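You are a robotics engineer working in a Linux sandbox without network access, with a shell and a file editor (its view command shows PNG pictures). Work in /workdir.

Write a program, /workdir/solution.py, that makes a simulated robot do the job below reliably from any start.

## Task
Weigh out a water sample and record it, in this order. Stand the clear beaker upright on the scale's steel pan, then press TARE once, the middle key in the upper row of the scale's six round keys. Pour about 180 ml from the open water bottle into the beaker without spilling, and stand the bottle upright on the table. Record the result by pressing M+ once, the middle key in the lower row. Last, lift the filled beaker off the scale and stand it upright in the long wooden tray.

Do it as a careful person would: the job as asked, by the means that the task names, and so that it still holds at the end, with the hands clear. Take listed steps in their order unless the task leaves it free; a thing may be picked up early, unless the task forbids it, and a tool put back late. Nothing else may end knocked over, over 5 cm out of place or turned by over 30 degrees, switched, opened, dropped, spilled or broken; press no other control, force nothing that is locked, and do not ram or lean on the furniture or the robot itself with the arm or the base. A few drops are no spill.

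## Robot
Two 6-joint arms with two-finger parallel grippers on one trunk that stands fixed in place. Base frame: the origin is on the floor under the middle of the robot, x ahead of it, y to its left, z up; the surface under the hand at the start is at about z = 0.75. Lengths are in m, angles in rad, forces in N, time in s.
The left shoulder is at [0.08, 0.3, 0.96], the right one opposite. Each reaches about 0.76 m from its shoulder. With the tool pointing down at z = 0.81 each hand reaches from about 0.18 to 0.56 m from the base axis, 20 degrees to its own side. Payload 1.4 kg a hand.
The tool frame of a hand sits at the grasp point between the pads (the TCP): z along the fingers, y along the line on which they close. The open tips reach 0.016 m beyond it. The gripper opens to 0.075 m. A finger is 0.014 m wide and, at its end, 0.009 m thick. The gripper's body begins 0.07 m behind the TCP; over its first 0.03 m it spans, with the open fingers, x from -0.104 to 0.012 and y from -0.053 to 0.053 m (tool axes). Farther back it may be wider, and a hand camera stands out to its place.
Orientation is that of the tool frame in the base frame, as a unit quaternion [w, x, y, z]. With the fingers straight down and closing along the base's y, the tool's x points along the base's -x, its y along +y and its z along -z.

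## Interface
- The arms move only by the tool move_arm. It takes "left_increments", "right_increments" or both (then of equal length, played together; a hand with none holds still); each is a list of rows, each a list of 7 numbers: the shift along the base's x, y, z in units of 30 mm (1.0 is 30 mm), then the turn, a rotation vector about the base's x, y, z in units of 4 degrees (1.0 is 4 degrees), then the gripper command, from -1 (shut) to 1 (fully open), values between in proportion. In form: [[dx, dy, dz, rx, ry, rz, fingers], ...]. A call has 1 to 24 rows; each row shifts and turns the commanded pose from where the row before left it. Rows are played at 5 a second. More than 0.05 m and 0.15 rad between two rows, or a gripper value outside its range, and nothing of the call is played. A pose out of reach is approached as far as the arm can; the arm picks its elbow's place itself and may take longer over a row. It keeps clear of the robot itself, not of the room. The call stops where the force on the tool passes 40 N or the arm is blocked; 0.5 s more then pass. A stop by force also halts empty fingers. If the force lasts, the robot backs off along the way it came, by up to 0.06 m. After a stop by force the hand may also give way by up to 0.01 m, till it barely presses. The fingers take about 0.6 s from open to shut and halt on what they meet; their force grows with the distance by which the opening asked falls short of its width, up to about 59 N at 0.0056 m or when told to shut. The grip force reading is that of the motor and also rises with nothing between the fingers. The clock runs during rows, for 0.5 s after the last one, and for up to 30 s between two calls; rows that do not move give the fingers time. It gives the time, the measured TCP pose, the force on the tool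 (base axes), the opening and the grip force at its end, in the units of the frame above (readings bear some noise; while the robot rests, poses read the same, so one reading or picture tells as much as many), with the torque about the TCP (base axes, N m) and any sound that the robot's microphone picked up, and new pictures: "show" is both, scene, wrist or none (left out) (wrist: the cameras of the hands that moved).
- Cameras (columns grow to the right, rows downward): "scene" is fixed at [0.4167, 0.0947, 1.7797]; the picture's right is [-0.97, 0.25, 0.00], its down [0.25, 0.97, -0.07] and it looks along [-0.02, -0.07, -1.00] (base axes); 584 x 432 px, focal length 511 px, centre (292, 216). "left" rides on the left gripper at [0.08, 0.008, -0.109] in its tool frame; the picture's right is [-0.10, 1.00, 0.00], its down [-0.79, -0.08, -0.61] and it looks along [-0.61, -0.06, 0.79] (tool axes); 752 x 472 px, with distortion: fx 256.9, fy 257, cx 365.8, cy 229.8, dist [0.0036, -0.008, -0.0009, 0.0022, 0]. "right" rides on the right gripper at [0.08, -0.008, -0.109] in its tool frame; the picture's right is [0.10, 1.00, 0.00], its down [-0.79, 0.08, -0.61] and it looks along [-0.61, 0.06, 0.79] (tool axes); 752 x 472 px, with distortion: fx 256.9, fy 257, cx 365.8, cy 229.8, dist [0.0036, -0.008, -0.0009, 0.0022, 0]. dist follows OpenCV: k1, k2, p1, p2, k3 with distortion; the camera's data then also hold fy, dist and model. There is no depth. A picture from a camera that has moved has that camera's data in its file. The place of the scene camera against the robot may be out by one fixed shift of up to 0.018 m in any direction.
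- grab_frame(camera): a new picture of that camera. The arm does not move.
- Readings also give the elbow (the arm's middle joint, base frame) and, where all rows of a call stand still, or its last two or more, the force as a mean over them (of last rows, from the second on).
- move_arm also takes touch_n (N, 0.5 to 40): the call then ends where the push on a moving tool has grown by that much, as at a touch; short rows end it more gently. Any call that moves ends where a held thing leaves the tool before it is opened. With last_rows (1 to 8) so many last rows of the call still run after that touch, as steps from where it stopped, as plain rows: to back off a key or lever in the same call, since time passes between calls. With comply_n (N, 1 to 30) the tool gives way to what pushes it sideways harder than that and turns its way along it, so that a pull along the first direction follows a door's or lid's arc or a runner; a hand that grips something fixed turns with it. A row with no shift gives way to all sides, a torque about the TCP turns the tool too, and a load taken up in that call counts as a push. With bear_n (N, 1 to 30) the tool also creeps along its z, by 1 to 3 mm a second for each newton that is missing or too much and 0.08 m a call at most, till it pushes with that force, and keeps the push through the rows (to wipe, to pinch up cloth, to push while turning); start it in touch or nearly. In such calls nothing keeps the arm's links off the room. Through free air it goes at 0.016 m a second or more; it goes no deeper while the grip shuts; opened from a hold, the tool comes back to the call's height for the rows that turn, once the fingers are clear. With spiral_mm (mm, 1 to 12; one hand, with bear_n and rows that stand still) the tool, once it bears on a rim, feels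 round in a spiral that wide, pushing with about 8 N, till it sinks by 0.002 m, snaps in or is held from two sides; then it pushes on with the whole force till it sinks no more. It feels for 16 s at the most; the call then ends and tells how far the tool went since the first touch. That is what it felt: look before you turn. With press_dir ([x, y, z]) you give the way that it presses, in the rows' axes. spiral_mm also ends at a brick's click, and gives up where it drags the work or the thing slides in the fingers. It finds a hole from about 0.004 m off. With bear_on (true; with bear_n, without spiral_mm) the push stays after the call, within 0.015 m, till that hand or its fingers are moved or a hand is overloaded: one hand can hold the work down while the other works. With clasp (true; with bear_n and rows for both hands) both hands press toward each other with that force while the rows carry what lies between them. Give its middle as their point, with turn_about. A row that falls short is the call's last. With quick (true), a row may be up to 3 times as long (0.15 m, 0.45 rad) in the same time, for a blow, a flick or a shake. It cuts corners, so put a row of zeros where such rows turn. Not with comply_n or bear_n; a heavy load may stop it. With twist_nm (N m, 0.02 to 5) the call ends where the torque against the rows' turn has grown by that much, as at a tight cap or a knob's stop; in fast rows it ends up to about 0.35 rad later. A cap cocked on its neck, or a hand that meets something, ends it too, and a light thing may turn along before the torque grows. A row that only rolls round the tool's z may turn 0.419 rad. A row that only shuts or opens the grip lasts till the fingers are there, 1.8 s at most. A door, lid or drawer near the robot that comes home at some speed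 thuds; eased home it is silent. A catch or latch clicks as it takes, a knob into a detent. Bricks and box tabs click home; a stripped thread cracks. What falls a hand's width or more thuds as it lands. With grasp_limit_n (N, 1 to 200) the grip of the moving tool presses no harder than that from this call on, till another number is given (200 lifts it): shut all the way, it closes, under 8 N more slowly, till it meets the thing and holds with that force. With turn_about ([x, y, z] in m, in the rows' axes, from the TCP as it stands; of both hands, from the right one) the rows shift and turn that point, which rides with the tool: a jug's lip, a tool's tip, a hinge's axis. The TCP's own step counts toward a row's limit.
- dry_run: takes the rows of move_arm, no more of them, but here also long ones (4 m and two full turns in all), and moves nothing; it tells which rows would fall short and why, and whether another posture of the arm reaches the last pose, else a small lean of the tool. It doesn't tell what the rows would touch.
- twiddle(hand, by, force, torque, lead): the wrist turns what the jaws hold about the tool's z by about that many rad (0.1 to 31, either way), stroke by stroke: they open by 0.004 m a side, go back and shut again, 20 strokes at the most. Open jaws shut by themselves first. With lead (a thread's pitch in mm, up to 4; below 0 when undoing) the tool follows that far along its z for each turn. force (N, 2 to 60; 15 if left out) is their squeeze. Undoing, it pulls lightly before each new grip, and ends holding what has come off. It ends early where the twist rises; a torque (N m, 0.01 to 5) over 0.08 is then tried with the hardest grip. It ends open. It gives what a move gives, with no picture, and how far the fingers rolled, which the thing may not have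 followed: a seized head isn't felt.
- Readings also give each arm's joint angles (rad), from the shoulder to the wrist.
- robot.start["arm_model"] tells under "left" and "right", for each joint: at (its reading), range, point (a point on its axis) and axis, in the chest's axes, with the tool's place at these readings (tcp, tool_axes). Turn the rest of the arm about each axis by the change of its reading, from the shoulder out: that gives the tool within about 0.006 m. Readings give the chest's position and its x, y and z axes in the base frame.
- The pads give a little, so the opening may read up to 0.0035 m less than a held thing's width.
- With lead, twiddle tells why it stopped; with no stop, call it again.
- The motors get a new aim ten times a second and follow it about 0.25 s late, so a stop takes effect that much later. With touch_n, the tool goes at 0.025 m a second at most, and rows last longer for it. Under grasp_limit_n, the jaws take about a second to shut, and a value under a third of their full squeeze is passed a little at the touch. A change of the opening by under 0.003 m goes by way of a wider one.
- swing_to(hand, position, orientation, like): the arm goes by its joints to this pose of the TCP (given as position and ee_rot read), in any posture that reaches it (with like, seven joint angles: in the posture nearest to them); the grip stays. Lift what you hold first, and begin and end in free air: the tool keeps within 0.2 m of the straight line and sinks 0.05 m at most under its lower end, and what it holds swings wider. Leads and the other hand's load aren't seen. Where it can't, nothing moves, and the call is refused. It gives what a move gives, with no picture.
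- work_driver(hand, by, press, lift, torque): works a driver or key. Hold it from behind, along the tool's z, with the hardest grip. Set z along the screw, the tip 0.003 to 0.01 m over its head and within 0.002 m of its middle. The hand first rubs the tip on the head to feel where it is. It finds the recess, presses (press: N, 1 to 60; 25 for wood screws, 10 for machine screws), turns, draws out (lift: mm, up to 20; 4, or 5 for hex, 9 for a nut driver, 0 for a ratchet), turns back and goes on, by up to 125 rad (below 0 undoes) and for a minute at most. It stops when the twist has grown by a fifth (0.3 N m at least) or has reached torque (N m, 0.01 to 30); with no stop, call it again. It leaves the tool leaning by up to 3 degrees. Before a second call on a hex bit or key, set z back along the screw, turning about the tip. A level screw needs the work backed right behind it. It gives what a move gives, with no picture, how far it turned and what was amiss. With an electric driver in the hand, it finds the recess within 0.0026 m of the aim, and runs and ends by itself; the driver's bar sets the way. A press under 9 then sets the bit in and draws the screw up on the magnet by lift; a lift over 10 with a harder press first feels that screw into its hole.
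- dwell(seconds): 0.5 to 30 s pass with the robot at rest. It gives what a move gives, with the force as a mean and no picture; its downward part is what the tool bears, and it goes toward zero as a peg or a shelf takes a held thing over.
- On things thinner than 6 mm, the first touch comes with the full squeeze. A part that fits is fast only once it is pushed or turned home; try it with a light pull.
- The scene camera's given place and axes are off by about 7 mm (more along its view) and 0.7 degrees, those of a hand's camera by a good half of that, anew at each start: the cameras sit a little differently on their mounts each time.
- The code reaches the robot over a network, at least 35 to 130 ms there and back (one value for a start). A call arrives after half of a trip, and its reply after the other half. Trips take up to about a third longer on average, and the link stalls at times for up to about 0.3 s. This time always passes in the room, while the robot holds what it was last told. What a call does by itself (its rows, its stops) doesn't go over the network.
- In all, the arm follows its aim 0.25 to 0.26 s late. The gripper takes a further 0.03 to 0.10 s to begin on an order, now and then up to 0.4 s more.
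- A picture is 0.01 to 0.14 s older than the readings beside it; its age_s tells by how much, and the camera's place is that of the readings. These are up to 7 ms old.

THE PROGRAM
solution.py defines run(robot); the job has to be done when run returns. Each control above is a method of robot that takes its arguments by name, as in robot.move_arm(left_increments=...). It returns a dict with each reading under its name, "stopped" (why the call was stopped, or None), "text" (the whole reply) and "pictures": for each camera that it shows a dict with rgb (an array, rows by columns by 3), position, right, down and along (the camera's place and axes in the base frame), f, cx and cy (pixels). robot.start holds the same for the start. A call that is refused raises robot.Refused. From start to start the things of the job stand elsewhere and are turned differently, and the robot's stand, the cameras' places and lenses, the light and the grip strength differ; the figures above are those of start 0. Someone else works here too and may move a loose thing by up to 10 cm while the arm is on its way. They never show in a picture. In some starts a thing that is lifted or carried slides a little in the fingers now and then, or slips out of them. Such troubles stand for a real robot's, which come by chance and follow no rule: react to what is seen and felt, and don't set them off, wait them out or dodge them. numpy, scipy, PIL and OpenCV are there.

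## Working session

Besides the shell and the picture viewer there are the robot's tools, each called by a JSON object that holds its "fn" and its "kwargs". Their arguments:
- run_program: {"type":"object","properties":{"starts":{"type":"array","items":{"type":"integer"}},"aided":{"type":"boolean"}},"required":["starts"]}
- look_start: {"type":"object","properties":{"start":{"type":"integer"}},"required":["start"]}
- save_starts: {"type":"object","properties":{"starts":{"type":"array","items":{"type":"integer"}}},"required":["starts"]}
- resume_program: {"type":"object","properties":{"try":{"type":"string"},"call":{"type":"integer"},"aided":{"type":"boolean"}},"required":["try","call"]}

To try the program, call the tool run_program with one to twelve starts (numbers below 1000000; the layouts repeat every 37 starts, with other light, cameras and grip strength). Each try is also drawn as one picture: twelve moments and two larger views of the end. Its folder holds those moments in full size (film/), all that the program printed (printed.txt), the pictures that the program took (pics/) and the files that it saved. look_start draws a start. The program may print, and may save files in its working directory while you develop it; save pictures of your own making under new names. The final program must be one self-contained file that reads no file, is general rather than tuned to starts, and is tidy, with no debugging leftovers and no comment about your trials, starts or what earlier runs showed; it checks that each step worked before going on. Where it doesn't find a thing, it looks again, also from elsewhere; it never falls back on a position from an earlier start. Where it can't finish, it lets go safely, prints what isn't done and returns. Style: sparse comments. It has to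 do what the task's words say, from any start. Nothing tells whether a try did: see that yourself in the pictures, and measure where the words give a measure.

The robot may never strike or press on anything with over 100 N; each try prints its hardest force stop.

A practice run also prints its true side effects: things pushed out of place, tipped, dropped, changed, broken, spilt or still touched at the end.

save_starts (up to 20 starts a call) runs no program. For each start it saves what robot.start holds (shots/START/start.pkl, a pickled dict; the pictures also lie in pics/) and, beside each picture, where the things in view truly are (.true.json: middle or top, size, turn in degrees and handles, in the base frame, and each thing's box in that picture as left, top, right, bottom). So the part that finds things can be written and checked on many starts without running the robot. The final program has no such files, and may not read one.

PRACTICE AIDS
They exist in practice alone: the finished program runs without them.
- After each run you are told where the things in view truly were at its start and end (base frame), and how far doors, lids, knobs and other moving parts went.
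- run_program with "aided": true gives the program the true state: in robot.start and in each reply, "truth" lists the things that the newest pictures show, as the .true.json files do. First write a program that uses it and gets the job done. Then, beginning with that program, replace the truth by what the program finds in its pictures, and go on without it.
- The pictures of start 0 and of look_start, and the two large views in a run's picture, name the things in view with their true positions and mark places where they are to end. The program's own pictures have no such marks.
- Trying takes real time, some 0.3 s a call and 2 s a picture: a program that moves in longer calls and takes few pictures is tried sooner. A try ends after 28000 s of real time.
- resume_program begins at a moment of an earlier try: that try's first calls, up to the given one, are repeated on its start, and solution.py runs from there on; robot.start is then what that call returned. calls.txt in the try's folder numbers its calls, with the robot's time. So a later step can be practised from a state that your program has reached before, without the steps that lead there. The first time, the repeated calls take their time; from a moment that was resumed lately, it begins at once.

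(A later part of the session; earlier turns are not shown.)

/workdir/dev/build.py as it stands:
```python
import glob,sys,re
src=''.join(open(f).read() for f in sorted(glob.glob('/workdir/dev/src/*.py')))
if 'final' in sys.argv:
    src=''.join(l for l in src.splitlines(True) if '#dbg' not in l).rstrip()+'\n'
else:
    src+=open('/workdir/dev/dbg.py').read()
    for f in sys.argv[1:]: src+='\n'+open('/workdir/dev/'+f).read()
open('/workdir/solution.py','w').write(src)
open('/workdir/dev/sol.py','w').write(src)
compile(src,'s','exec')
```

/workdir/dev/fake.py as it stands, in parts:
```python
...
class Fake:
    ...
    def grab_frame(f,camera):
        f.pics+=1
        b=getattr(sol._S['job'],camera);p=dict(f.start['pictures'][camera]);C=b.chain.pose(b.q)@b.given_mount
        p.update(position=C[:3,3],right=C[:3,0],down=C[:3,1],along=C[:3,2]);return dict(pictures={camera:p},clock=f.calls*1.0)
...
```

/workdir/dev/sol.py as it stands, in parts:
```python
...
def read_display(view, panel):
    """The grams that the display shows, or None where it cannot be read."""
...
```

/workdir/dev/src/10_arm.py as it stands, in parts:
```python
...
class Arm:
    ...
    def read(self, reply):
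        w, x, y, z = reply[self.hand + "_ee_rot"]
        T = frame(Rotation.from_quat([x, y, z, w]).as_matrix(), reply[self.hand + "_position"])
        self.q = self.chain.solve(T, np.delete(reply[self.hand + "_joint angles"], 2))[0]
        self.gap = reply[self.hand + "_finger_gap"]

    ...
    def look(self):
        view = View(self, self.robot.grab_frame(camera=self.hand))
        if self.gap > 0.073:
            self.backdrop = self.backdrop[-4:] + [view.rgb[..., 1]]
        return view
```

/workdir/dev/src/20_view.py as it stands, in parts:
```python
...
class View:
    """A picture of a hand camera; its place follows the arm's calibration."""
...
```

```bash
cd /workdir/dev/src; cat > ../ed.py <<'EOF'
class Ed:
    def __init__(e,f): e.f='/workdir/dev/'+f;e.s=open(e.f).read()
    def __enter__(e): return e
    def __exit__(e,t,*a):
        if t is None: open(e.f,'w').write(e.s)
    def __call__(e,a,b):
        assert e.s.count(a)==1,(e.s.count(a),a)
        e.s=e.s.replace(a,b)
    def cut(e,a,b,new):
        i=e.s.index(a);j=e.s.index(b,i) if b else len(e.s);e.s=e.s[:i]+new+e.s[j:]
EOF
cd ..; python - <<'EOF'
from ed import Ed
with Ed('src/10_arm.py') as e:
    e('''View(self, self.robot.grab_frame(camera=self.hand))''','''View(self, self.robot.grab_frame(camera=self.hand)["pictures"][self.hand])''')
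    e('''        self.gap = reply[self.hand + "_finger_gap"]
''','''        self.gap, self.clock = reply[self.hand + "_finger_gap"], reply["clock"]
''')
with Ed('src/20_view.py') as e:
    e('''    def __init__(self, arm, reply):
        picture = reply["pictures"][arm.hand]
        self.arm, self.time = arm, reply["clock"] - picture.get("age_s", 0)
''','''    def __init__(self, arm, picture):
        self.arm = arm
''')
with Ed('src/90_job.py') as e:
    e('View(arm, robot.start)','View(arm, robot.start["pictures"][arm.hand])')
    e('''            view = self.right.look()
            reading = read_display(view, panel)
''','''            reading = read_display(self.right.look(), panel)
''')
    e('''            passed = 1.0 if last is None else view.time - last
            flow, self.grams, last = (reading - self.grams) / passed, reading, view.time
''','''            flow = (reading - self.grams) / (self.left.clock - last)
            self.grams, last = reading, self.left.clock
''')
    e("last, flow = None, 0.0","last = self.left.clock - 1")
with Ed('fake.py') as e:
    e(",clock=f.calls*1.0)",")")
    e("f.r['text']=''","f.r['text']='';f.r['clock']=f.calls*1.0")
EOF
python build.py; python fake.py 0 | tail -3
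```

```text
  bottle stage 0 little room 0.11
  bottle stage 1 little room 0.11
136 82
```

{"fn": "run_program", "kwargs": {"starts": [0,33], "aided": true}}

```text
start 0: the program ran to its end; ended at 326 s after 253 calls; force stops 0; side effects: none; picture: runs/013_start0/film.png
truly, at the start (base frame, m): lab beaker middle [0.518, -0.06, 0.797], turned 116.0 degrees; weighing surface top [0.588, 0.177, 0.857], turned 0.0 degrees; tare key middle [0.65, 0.047, 0.821], slid to -0.0 (shut 0.0, open 0.001); water bottle middle [0.397, 0.014, 0.856], turned 96.0 degrees; work table top [0.807, -0.2, 0.75], turned 0.0 degrees; memory plus key middle [0.645, 0.032, 0.809], slid to -0.0 (shut 0.0, open 0.001); weight tray top [0.54, -0.21, 0.756], turned 0.0 degrees; steel weighing bowl middle [0.45, -0.35, 0.774], turned 0.0 degrees; scale power switch middle [0.47, 0.141, 0.805], turned to 12.0 degrees (shut -12.0, open 12.0); wooden weight tray middle [0.54, -0.21, 0.758], turned 0.0 degrees; steel scale pan middle [0.588, 0.177, 0.851], turned 0.0 degrees; bench scale middle [0.588, 0.151, 0.802], turned 0.0 degrees; ballast tub middle [0.528, -0.512, 0.793], turned 28.0 degrees; nut middle [0.703, -0.337, 0.758], turned 13.0 degrees; nut middle [0.713, -0.351, 0.758], turned 31.0 degrees; soup spoon middle [0.625, -0.55, 0.759], turned 79.0 degrees
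truly, at the end (base frame, m): lab beaker middle [0.534, -0.205, 0.803], turned 111.0 degrees; weighing surface top [0.588, 0.177, 0.857], turned 0.0 degrees; tare key middle [0.65, 0.047, 0.821], slid to -0.0 (shut 0.0, open 0.001); water bottle middle [0.617, 0.377, 0.856], turned 155.0 degrees; work table top [0.807, -0.2, 0.75], turned 0.0 degrees; weight tray top [0.54, -0.21, 0.756], turned 0.0 degrees; scale power switch middle [0.47, 0.141, 0.805], turned to 12.0 degrees (shut -12.0, open 12.0); steel weighing bowl middle [0.45, -0.35, 0.774], turned 0.0 degrees; steel scale pan middle [0.588, 0.177, 0.851], turned 0.0 degrees; wooden weight tray middle [0.54, -0.21, 0.758], turned 0.0 degrees; bench scale middle [0.588, 0.151, 0.802], turned 0.0 degrees; zero key middle [0.632, 0.047, 0.821], slid to -0.0 (shut 0.0, open 0.001); ballast tub middle [0.528, -0.512, 0.793], turned 28.0 degrees; nut middle [0.703, -0.337, 0.758], turned 13.0 degrees; nut middle [0.713, -0.351, 0.758], turned 31.0 degrees; nut middle [0.722, -0.346, 0.766], turned 17.0 degrees
truly, parts that move: tare key slides from 0 (shut) to 1 (open) mm: -0 at the start, -0 to 0.9 on the way, -0 at the end; memory plus key slides from 0 (shut) to 1 (open) mm: -0 at the start, -0 to 0.9 on the way, -0 at the end; scale power switch turns from -12 (shut) to 12 (open) degrees: 12 at the start, 12 to 12 on the way, 12 at the end; zero key slides from 0 (shut) to 1 (open) mm: -0 at the start, -0 to -0 on the way, -0 at the end; pieces key slides from 0 (shut) to 1 (open) mm: -0 at the start, -0 to -0 on the way, -0 at the end; cal key slides from 0 (shut) to 1 (open) mm: -0 at the start, -0 to -0 on the way, -0 at the end; unit key slides from 0 (shut) to 1 (open) mm: -0 at the start, -0 to -0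 on the way, -0 at the end; weight case lid turns from 0 (shut) to 105 (open) degrees: -0 at the start, -0 to -0 on the way, -0 at the end
Done: 179 g of water weighed out and recorded.

start 33: the program ran to its end; ended at 329 s after 254 calls; force stops 0; side effects: none; picture: runs/013_start33/film.png
truly, at the start (base frame, m): lab beaker middle [0.722, -0.052, 0.797], turned 17.0 degrees; weighing surface top [0.588, 0.177, 0.857], turned 0.0 degrees; tare key middle [0.65, 0.047, 0.821], slid to -0.0 (shut 0.0, open 0.001); water bottle middle [0.379, -0.084, 0.856], turned -168.0 degrees; work table top [0.807, -0.2, 0.75], turned 0.0 degrees; memory plus key middle [0.645, 0.032, 0.809], slid to -0.0 (shut 0.0, open 0.001); weight tray top [0.599, -0.175, 0.756], turned -90.0 degrees; steel weighing bowl middle [0.45, -0.35, 0.774], turned 0.0 degrees; scale power switch middle [0.47, 0.141, 0.805], turned to 12.0 degrees (shut -12.0, open 12.0); steel scale pan middle [0.588, 0.177, 0.851], turned 0.0 degrees; bench scale middle [0.588, 0.151, 0.802], turned 0.0 degrees; wooden weight tray middle [0.599, -0.175, 0.758], turned -90.0 degrees; ballast tub middle [0.528, -0.512, 0.793], turned 28.0 degrees; nut middle [0.703, -0.337, 0.758], turned 13.0 degrees; nut middle [0.713, -0.351, 0.758], turned 31.0 degrees; soup spoon middle [0.625, -0.55, 0.759], turned 79.0 degrees
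truly, at the end (base frame, m): lab beaker middle [0.59, -0.167, 0.803], turned 9.0 degrees; weighing surface top [0.588, 0.177, 0.857], turned 0.0 degrees; tare key middle [0.65, 0.047, 0.821], slid to -0.0 (shut 0.0, open 0.001); water bottle middle [0.621, 0.379, 0.856], turned -106.0 degrees; work table top [0.807, -0.2, 0.75], turned 0.0 degrees; memory plus key middle [0.645, 0.032, 0.809], slid to -0.0 (shut 0.0, open 0.001); weight tray top [0.599, -0.175, 0.756], turned -90.0 degrees; scale power switch middle [0.47, 0.141, 0.805], turned to 12.0 degrees (shut -12.0, open 12.0); steel scale pan middle [0.588, 0.177, 0.851], turned 0.0 degrees; steel weighing bowl middle [0.45, -0.35, 0.774], turned 0.0 degrees; wooden weight tray middle [0.599, -0.175, 0.758], turned -90.0 degrees; bench scale middle [0.588, 0.151, 0.802], turned 0.0 degrees; zero key middle [0.632, 0.047, 0.821], slid to -0.0 (shut 0.0, open 0.001); pieces key middle [0.627, 0.032, 0.809], slid to -0.0 (shut 0.0, open 0.001); unit key middle [0.668, 0.047, 0.821], slid to -0.0 (shut 0.0, open 0.001); cal key middle [0.663, 0.032, 0.809], slid to -0.0 (shut 0.0, open 0.001)
truly, parts that move: tare key slides from 0 (shut) to 1 (open) mm: -0 at the start, -0 to 1.2 on the way, -0 at the end; memory plus key slides from 0 (shut) to 1 (open) mm: -0 at the start, -0 to 1.1 on the way, -0 at the end; scale power switch turns from -12 (shut) to 12 (open) degrees: 12 at the start, 12 to 12 on the way, 12 at the end; zero key slides from 0 (shut) to 1 (open) mm: -0 at the start, -0 to -0 on the way, -0 at the end; pieces key slides from 0 (shut) to 1 (open) mm: -0 at the start, -0 to -0 on the way, -0 at the end; cal key slides from 0 (shut) to 1 (open) mm: -0 at the start, -0 to -0 on the way,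 -0 at the end; unit key slides from 0 (shut) to 1 (open) mm: -0 at the start, -0 to -0 on the way, -0 at the end; weight case lid turns from 0 (shut) to 105 (open) degrees: -0 at the start, -0 to -0 on the way, -0 at the end
Done: 178 g of water weighed out and recorded.
```

```bash
cd /workdir; for r in 013_start0 013_start33; do echo $r; grep -E "tip|click|TRAY|poured|SETBACK|HELD|FOUND" runs/$r/out.txt | cut -c1-140; done; grep -E "POUR" runs/013_start0/out.txt | cut -c1-100
```

```text
013_start0
[20 31s] FOUND bottle search [396.   9. 750.] match 0.36 error [-1.4  2.6 -0.6]
[20 31s] FOUND beaker search [515. -65. 748.] match 0.69 error [-2.2  3.2 -2.6]
[22 63s] FOUND bottle wide [399.  -0. 746.] match 0.6 error [ 1.6 -6.9 -4.1]
[24 67s] FOUND bottle wide [398.   1. 749.] match 0.71 error [ 1.1 -5.9 -1.6]
[26 71s] FOUND bottle near [397.   1. 750.] match 0.76 error [-0.4 -5.4 -0.6]
[28 73s] FOUND bottle near [396.   3. 751.] match 0.65 error [-0.9 -3.9  0.4]
[33 80s] HELD bottle [397.   7. 752.] tilt 0 slide in tool [ 0.7  3.1 -2.9] fresh
[35 82s] HELD bottle [397.   7. 775.] tilt 0 slide in tool [ 2.3  3.2 -3.1] fresh
[37 85s] HELD bottle [397.   6. 891.] tilt 0 slide in tool [ 2.5  2.3 -2. ] fresh
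[40 91s] HELD bottle [615. 369. 894.] tilt 1 slide in tool [ 3.2  0.9 -6.4] fresh
[42 95s] HELD bottle [615. 371. 773.] tilt 1 slide in tool [ 3.9  1.3 -6.4] fresh
[45 99s] HELD bottle [616. 372. 752.] tilt 1 slide in tool [ 0.9  2.3 -5.9] fresh
[49 105s] FOUND bottle near [625. 369. 752.] match 0.65 error [ 8.6 -1.7  1.9]
[54 112s] HELD bottle [617. 371. 752.] tilt 0 slide in tool [ 2.3  2.9 -8.3] fresh
[56 114s] FOUND beaker wide [517. -64. 746.] match 0.72 error [-0.2  4.7 -4.1]
[58 118s] FOUND beaker wide [517. -65. 747.] match 0.67 error [-0.7  3.7 -3.1]
[60 121s] FOUND beaker near [515. -68. 749.] match 0.56 error [-2.7  0.7 -1.1]
[62 124s] FOUND beaker near [516. -68. 749.] match 0.59 error [-1.2  0.7 -1.6]
[67 130s] HELD beaker [518. -67. 752.] tilt 0 slide in tool [-2.9 -0.1 -0.2] fresh
[69 132s] HELD beaker [518. -67. 773.] tilt 0 slide in tool [-1.3  1.3 -0.3] fresh
[71 134s] HELD beaker [517. -69. 891.] tilt 0 slide in tool [-0.2  1.1 -0.5] fresh
[73 138s] HELD beaker [548. 133. 894.] tilt 0 slide in tool [ 2.8  1.6 -0.2] fresh
[75 139s] HELD beaker [545. 131. 875.] tilt 1 slide in tool [ 3.3  1.4 -1.1] fresh
[78 144s] HELD beaker [547. 134. 859.] tilt 0 slide in tool [ 1.5  1.2 -1.7] fresh
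[84 153s] FOUND beaker near [549. 135. 858.] match 0.52 error [-1.1  0.9  0.7]
[90 159s] tip [ 2.92  0.74 30.68] {}
[94 164s] tip [ 0.34  1.08 14.79] {}
[96 167s] tip [2.43 1.99 9.37] {} clicks 0
[97 169s]    r 4 at [644  26 836] err [-0.6  0.9  2.6] [ 0.1 -0.   0. ] gap 0.0 F [1.9, -1.5, 1.7] heard: click
[98 169s] tip [-0.59 -0.15  3.28] {'tare key': 0.0009} clicks 1
[100 172s] clicks 1
[109 180s] HELD bottle [620. 367. 774.] tilt 1 slide in tool [ 3.8  0.4 -5. ] fresh
[111 183s] HELD bottle [621. 370. 893.] tilt 1 slide in tool [ 4.6  0.6 -4. ] fresh
[112 183s] FOUND beaker near [549. 139. 857.] match 0.46 error [-0.5  6.3 -0.7]
[114 187s] HELD bottle [523. 236. 874.] tilt 45 slide in tool [ 4.   1.4 -4.2] fresh
[175 217s] poured 179
[178 222s] HELD bottle [620. 365. 893.] tilt 1 slide in tool [ 2.4 -0.1 -5. ] fresh
[180 226s] HELD bottle [619. 366. 769.] tilt 1 slide in tool [ 2.3 -0.8 -4.2] fresh
[183 230s] HELD bottle [622. 367. 752.] tilt 1 slide in tool [ 1.2 -0.3 -4.4] fresh
[189 240s] FOUND bottle near [629. 365. 746.] match 0.67 error [ 5.2 -0.9 -5.6]
[192 244s] tip [ 0.26  1.18 32.39] {}
[194 247s] tip [ 0.61  0.56 17.75] {}
[198 251s] tip [ 1.78  1.39 10.41] {}
[201 254s] tip [-0.38  0.2   9.48] {}
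[203 256s] tip [ 0.97 -1.01  6.19] {} clicks 0
[204 258s]    r 4 at [640  11 822] err [0.8 1.  2.4] [ 0.2 -0.2  0. ] gap 0.0 F [-9.8, -5.9, 3.1] heard: click
[205 258s] tip [-0.02 -1.5   3.21] {'memory plus key': 0.0009} clicks 1
[207 261s] clicks 1
[209 263s] FOUND beaker wide [548. 138. 855.] match 0.46 error [-2.3  5.2 -2. ]
[213 271s] TRAY [ 530. -215.  756.] 0 match 0.51 error [-7.9  4.7 -2. ] 0.0
[218 281s] FOUND beaker wide [546. 136. 858.] match 0.52 error [-3.8  2.7  0.5]
[220 284s] FOUND beaker wide [549. 135. 860.] match 0.52 error [-1.3  1.7  2.5]
[222 288s] FOUND beaker near [551. 135. 860.] match 0.47 error [0.7 1.7 3. ]
[224 289s] FOUND beaker near [550. 135. 859.] match 0.43 error [-0.3  1.7  1.5]
[230 296s] HELD beaker [551. 136. 858.] tilt 0 slide in tool [-0.5 -0.4  1.8] fresh
[232 298s] HELD beaker [549. 135. 874.] tilt 1 slide in tool [3.  1.3 3.6] fresh
[234 300s] HELD beaker [551. 135. 884.] tilt 0 slide in tool [ 2.6 -0.4  3.2] fresh
[236 305s] HELD beaker [ 533. -213.  896.] tilt 1 slide in tool [-1.3  2.4  2.3] fresh
[240 310s] HELD beaker [ 530. -214.  796.] tilt 2 slide in tool [-3.   1.8  1.6] fresh
[243 312s] HELD beaker [ 531. -215.  777.] tilt 2 slide in tool [-3.6  1.6  2.1] fresh
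[246 316s] HELD beaker [ 532. -215.  757.] tilt 1 slide in tool [-6.   1.1  1.9] fresh
[252 326s] FOUND beaker near [ 528. -214.  756.] match 0.6 error [-3.6  0.5 -0. ]
013_start33
[20 31s] FOUND bottle search [372. -85. 751.] match 0.28 error [-1.9  0.6  0.4]
[20 31s] FOUND beaker search [717. -52. 748.] match 0.53 error [ 0.2  1.  -2.6]
[22 63s] FOUND bottle wide [374. -90. 747.] match 0.56 error [ 0.6 -4.4 -4.1]
[24 67s] FOUND bottle wide [374. -90. 749.] match 0.66 error [ 0.1 -3.9 -1.6]
[26 71s] FOUND bottle near [372. -90. 752.] match 0.71 error [-1.9 -4.4  0.9]
[28 73s] FOUND bottle near [371. -89. 753.] match 0.59 error [-2.9 -3.4  1.9]
[33 80s] HELD bottle [374. -86. 752.] tilt 0 slide in tool [ 1.5  4.8 -1. ] fresh
[35 82s] HELD bottle [374. -87. 774.] tilt 0 slide in tool [ 4.   3.7 -0. ] fresh
[37 85s] HELD bottle [373. -87. 888.] tilt 0 slide in tool [ 4.7  2.8 -0.2] fresh
[40 92s] HELD bottle [607. 379. 896.] tilt 1 slide in tool [ 2.   1.4 -3.2] fresh
[42 96s] HELD bottle [607. 380. 773.] tilt 1 slide in tool [ 1.6  1.7 -3.2] fresh
[45 100s] HELD bottle [607. 380. 752.] tilt 1 slide in tool [-0.6  2.  -3.5] fresh
[49 106s] FOUND bottle near [616. 379. 753.] match 0.54 error [ 6.8 -1.1  1.9]
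[55 113s] HELD bottle [609. 380. 752.] tilt 0 slide in tool [ 2.1  3.6 -6.6] fresh
[57 116s] FOUND beaker wide [723. -51. 746.] match 0.78 error [ 6.2  1.5 -4.6]
[59 120s] FOUND beaker wide [721. -55. 749.] match 0.71 error [ 4.7 -2.  -2.1]
[61 125s] FOUND beaker near [721. -56. 753.] match 0.54 error [ 4.2 -3.   1.9]
[63 127s] FOUND beaker near [720. -57. 751.] match 0.5 error [ 3.2 -4.   0.4]
[69 134s] HELD beaker [716. -53. 751.] tilt 0 slide in tool [ 0.8  4.1 -1.4] fresh
[71 136s] HELD beaker [716. -52. 771.] tilt 0 slide in tool [ 3.2  5.4 -0.8] fresh
[73 139s] HELD beaker [717. -53. 884.] tilt 1 slide in tool [ 2.8  4.7 -1.1] fresh
[75 143s] HELD beaker [539. 135. 885.] tilt 1 slide in tool [ 5.2  0.8 -4.5] fresh
[77 145s] HELD beaker [537. 138. 878.] tilt 0 slide in tool [ 4.3  1.9 -3.7] fresh
[80 149s] HELD beaker [537. 139. 859.] tilt 0 slide in tool [ 2.7  1.5 -5. ] fresh
[86 159s] FOUND beaker near [541. 140. 856.] match 0.47 error [ 1.9  0.4 -1.4]
[92 165s] tip [ 1.2   1.42 29.58] {}
[96 170s] tip [-0.05  0.27 17.9 ] {}
[99 173s] tip [-0.21 -0.31  9.47] {}
[101 175s] tip [ 1.13 -2.11  4.85] {} clicks 0
[102 177s]    r 4 at [638  35 834] err [-0.6  1.7  1.4] [-0.  -0.   0.1] gap 0.0001 F [-9.7, -6.2, 4.0] heard: click
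[103 177s] tip [ 1.19 -1.26  3.1 ] {'tare key': 0.0011} clicks 1
[105 181s] clicks 1
[114 188s] HELD bottle [617. 377. 776.] tilt 1 slide in tool [ 5.2  2.1 -1.1] fresh
[116 191s] HELD bottle [616. 380. 887.] tilt 1 slide in tool [ 9.4  2.9 -2.2] fresh
[117 191s] FOUND beaker near [542. 147. 855.] match 0.42 error [ 2.7  7.5 -2.4]
[119 195s] HELD bottle [516. 248. 873.] tilt 44 slide in tool [ 8.7  2.9 -1.6] fresh
[182 226s] poured 178
[185 231s] HELD bottle [611. 376. 885.] tilt 1 slide in tool [ 7.7  0.8 -1.9] fresh
[187 235s] HELD bottle [612. 378. 763.] tilt 1 slide in tool [ 7.   1.8 -0.8] fresh
[190 240s] HELD bottle [615. 379. 751.] tilt 2 slide in tool [ 5.5  2.2 -1.1] fresh
[196 249s] FOUND bottle near [618. 377. 745.] match 0.55 error [ 0.7 -0.2 -5.1]
[199 253s] tip [-0.63  0.32 32.58] {}
[201 255s] tip [ 0.3   0.55 16.6 ] {}
[203 258s] tip [-0.08  0.31 10.87] {}
[205 260s] tip [ 1.79 -1.63  5.19] {} clicks 0
[206 262s]    r 4 at [635  22 823] err [0.  1.5 2.7] [0.  0.  0.1] gap 0.0001 F [2.1, -1.3, 2.5] heard: click
[207 262s] tip [1.81 0.41 2.96] {'memory plus key': 0.0011} clicks 1
[209 265s] clicks 1
[211 267s] FOUND beaker wide [539. 144. 854.] match 0.45 error [-0.6  4.6 -2.8]
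[215 276s] TRAY [ 583. -171.  756.] 90 match 0.65 error [-10.1   6.2  -1.4] -90.0
[220 286s] FOUND beaker wide [540. 144. 855.] match 0.55 error [-0.1  4.1 -1.3]
[222 289s] FOUND beaker wide [539. 140. 859.] match 0.56 error [-1.1  0.6  2.7]
[224 292s] FOUND beaker near [541. 139. 859.] match 0.48 error [ 0.9 -0.4  2.2]
[226 294s] FOUND beaker near [541. 139. 858.] match 0.45 error [ 0.9 -0.4  1.2]
[231 299s] HELD beaker [542. 139. 857.] tilt 0 slide in tool [0.  0.3 0.4] fresh
[233 301s] HELD beaker [541. 139. 874.] tilt 1 slide in tool [2.8 1.9 1.9] fresh
[235 303s] HELD beaker [545. 140. 890.] tilt 0 slide in tool [2.8 0.6 2.6] fresh
[237 307s] HELD beaker [ 584. -167.  892.] tilt 1 slide in tool [-0.9  3.2  1.7] fresh
[241 313s] HELD beaker [ 584. -169.  799.] tilt 0 slide in tool [-3.   2.1  0.2] fresh
[244 315s] HELD beaker [ 585. -168.  779.] tilt 1 slide in tool [-3.6  2.1  1.5] fresh
[247 319s] HELD beaker [ 585. -169.  756.] tilt 0 slide in tool [-5.9  0.9  1.2] fresh
[253 329s] FOUND beaker near [ 582. -170.  756.] match 0.54 error [-2.4 -0.9  0.6]
[117 190s] POUR 190.3 tilt 62 grams 0 flow 0.0 61 [-4.3  3.9  2.4] {}
[119 191s] POUR 191.2 tilt 63.5 grams 0 flow 0.0 63 [-4.8  3.6  2.5] {}
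[121 192s] POUR 192.1 tilt 65.0 grams 0 flow 0.0 64 [-4.3  3.7  2.9] {}
[123 193s] POUR 193.0 tilt 66.5 grams 0 flow 0.0 66 [-4.1  4.2  3.7] {}
[125 194s] POUR 193.9 tilt 68.0 grams 0 flow 0.0 67 [-4.4  4.1  2.5] {}
[127 195s] POUR 194.8 tilt 69.5 grams 0 flow 0.0 69 [-4.5  3.3  3.1] {}
[129 196s] POUR 195.6 tilt 71.0 grams 0 flow 0.0 70 [-4.5  3.5  3.2] {}
[131 196s] POUR 196.5 tilt 72.5 grams 0 flow 0.0 72 [-4.9  3.3  3.6] {}
[133 197s] POUR 197.4 tilt 74.0 grams 0 flow 0.0 73 [-4.5  3.3  3.3] {}
[135 198s] POUR 198.3 tilt 75.5 grams 0 flow 0.0 75 [-4.4  3.6  4.1] {}
[137 199s] POUR 199.1 tilt 77.0 grams 0 flow 0.0 76 [-5.2  3.5  4.1] {}
[139 200s] POUR 200.0 tilt 78.5 grams 0 flow 0.0 78 [-4.4  3.6  4.2] {}
[141 201s] POUR 200.9 tilt 80.0 grams 1 flow 1.1 79 [-3.9  2.8  4.2] {}
[143 202s] POUR 201.8 tilt 81.5 grams 10 flow 10.0 80 [-4.3  2.5  3.4] {}
[145 203s] POUR 202.7 tilt 82.2 grams 21 flow 12.2 81 [-4.2  2.7  4.3] {}
[147 204s] POUR 203.5 tilt 82.9 grams 33 flow 15.0 82 [-3.9  2.9  4.4] {}
[149 204s] POUR 204.5 tilt 83.5 grams 47 flow 14.0 83 [-4.3  3.3  4.1] {}
[151 205s] POUR 205.4 tilt 84.2 grams 59 flow 13.3 83 [-4.1  3.2  4.3] {}
[153 206s] POUR 206.2 tilt 84.9 grams 71 flow 15.0 84 [-4.1  3.2  4.1] {}
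[155 207s] POUR 207.1 tilt 85.5 grams 84 flow 14.4 85 [-4.8  2.8  5. ] {}
[157 208s] POUR 208.0 tilt 86.2 grams 100 flow 17.8 85 [-4.7  2.6  4.2] {}
[159 209s] POUR 208.9 tilt 86.8 grams 115 flow 16.7 86 [-4.5  2.3  4.6] {}
[161 210s] POUR 209.8 tilt 87.3 grams 128 flow 14.4 86 [-4.2  2.4  4.7] {}
[163 211s] POUR 210.7 tilt 87.6 grams 139 flow 12.2 86 [-4.3  2.4  4.6] {}
[165 212s] POUR 211.6 tilt 87.9 grams 148 flow 10.0 87 [-3.9  2.5  4.6] {}
[167 212s] POUR 212.5 tilt 88.1 grams 160 flow 13.3 88 [-4.1  2.3  4.7] {}
[169 213s] POUR 213.4 tilt 88.2 grams 168 flow 8.9 88 [-4.1  2.7  4.5] {}
[171 214s] POUR 214.3 tilt 88.3 grams 175 flow 7.8 88 [-3.8  2.8  5. ] {}
```

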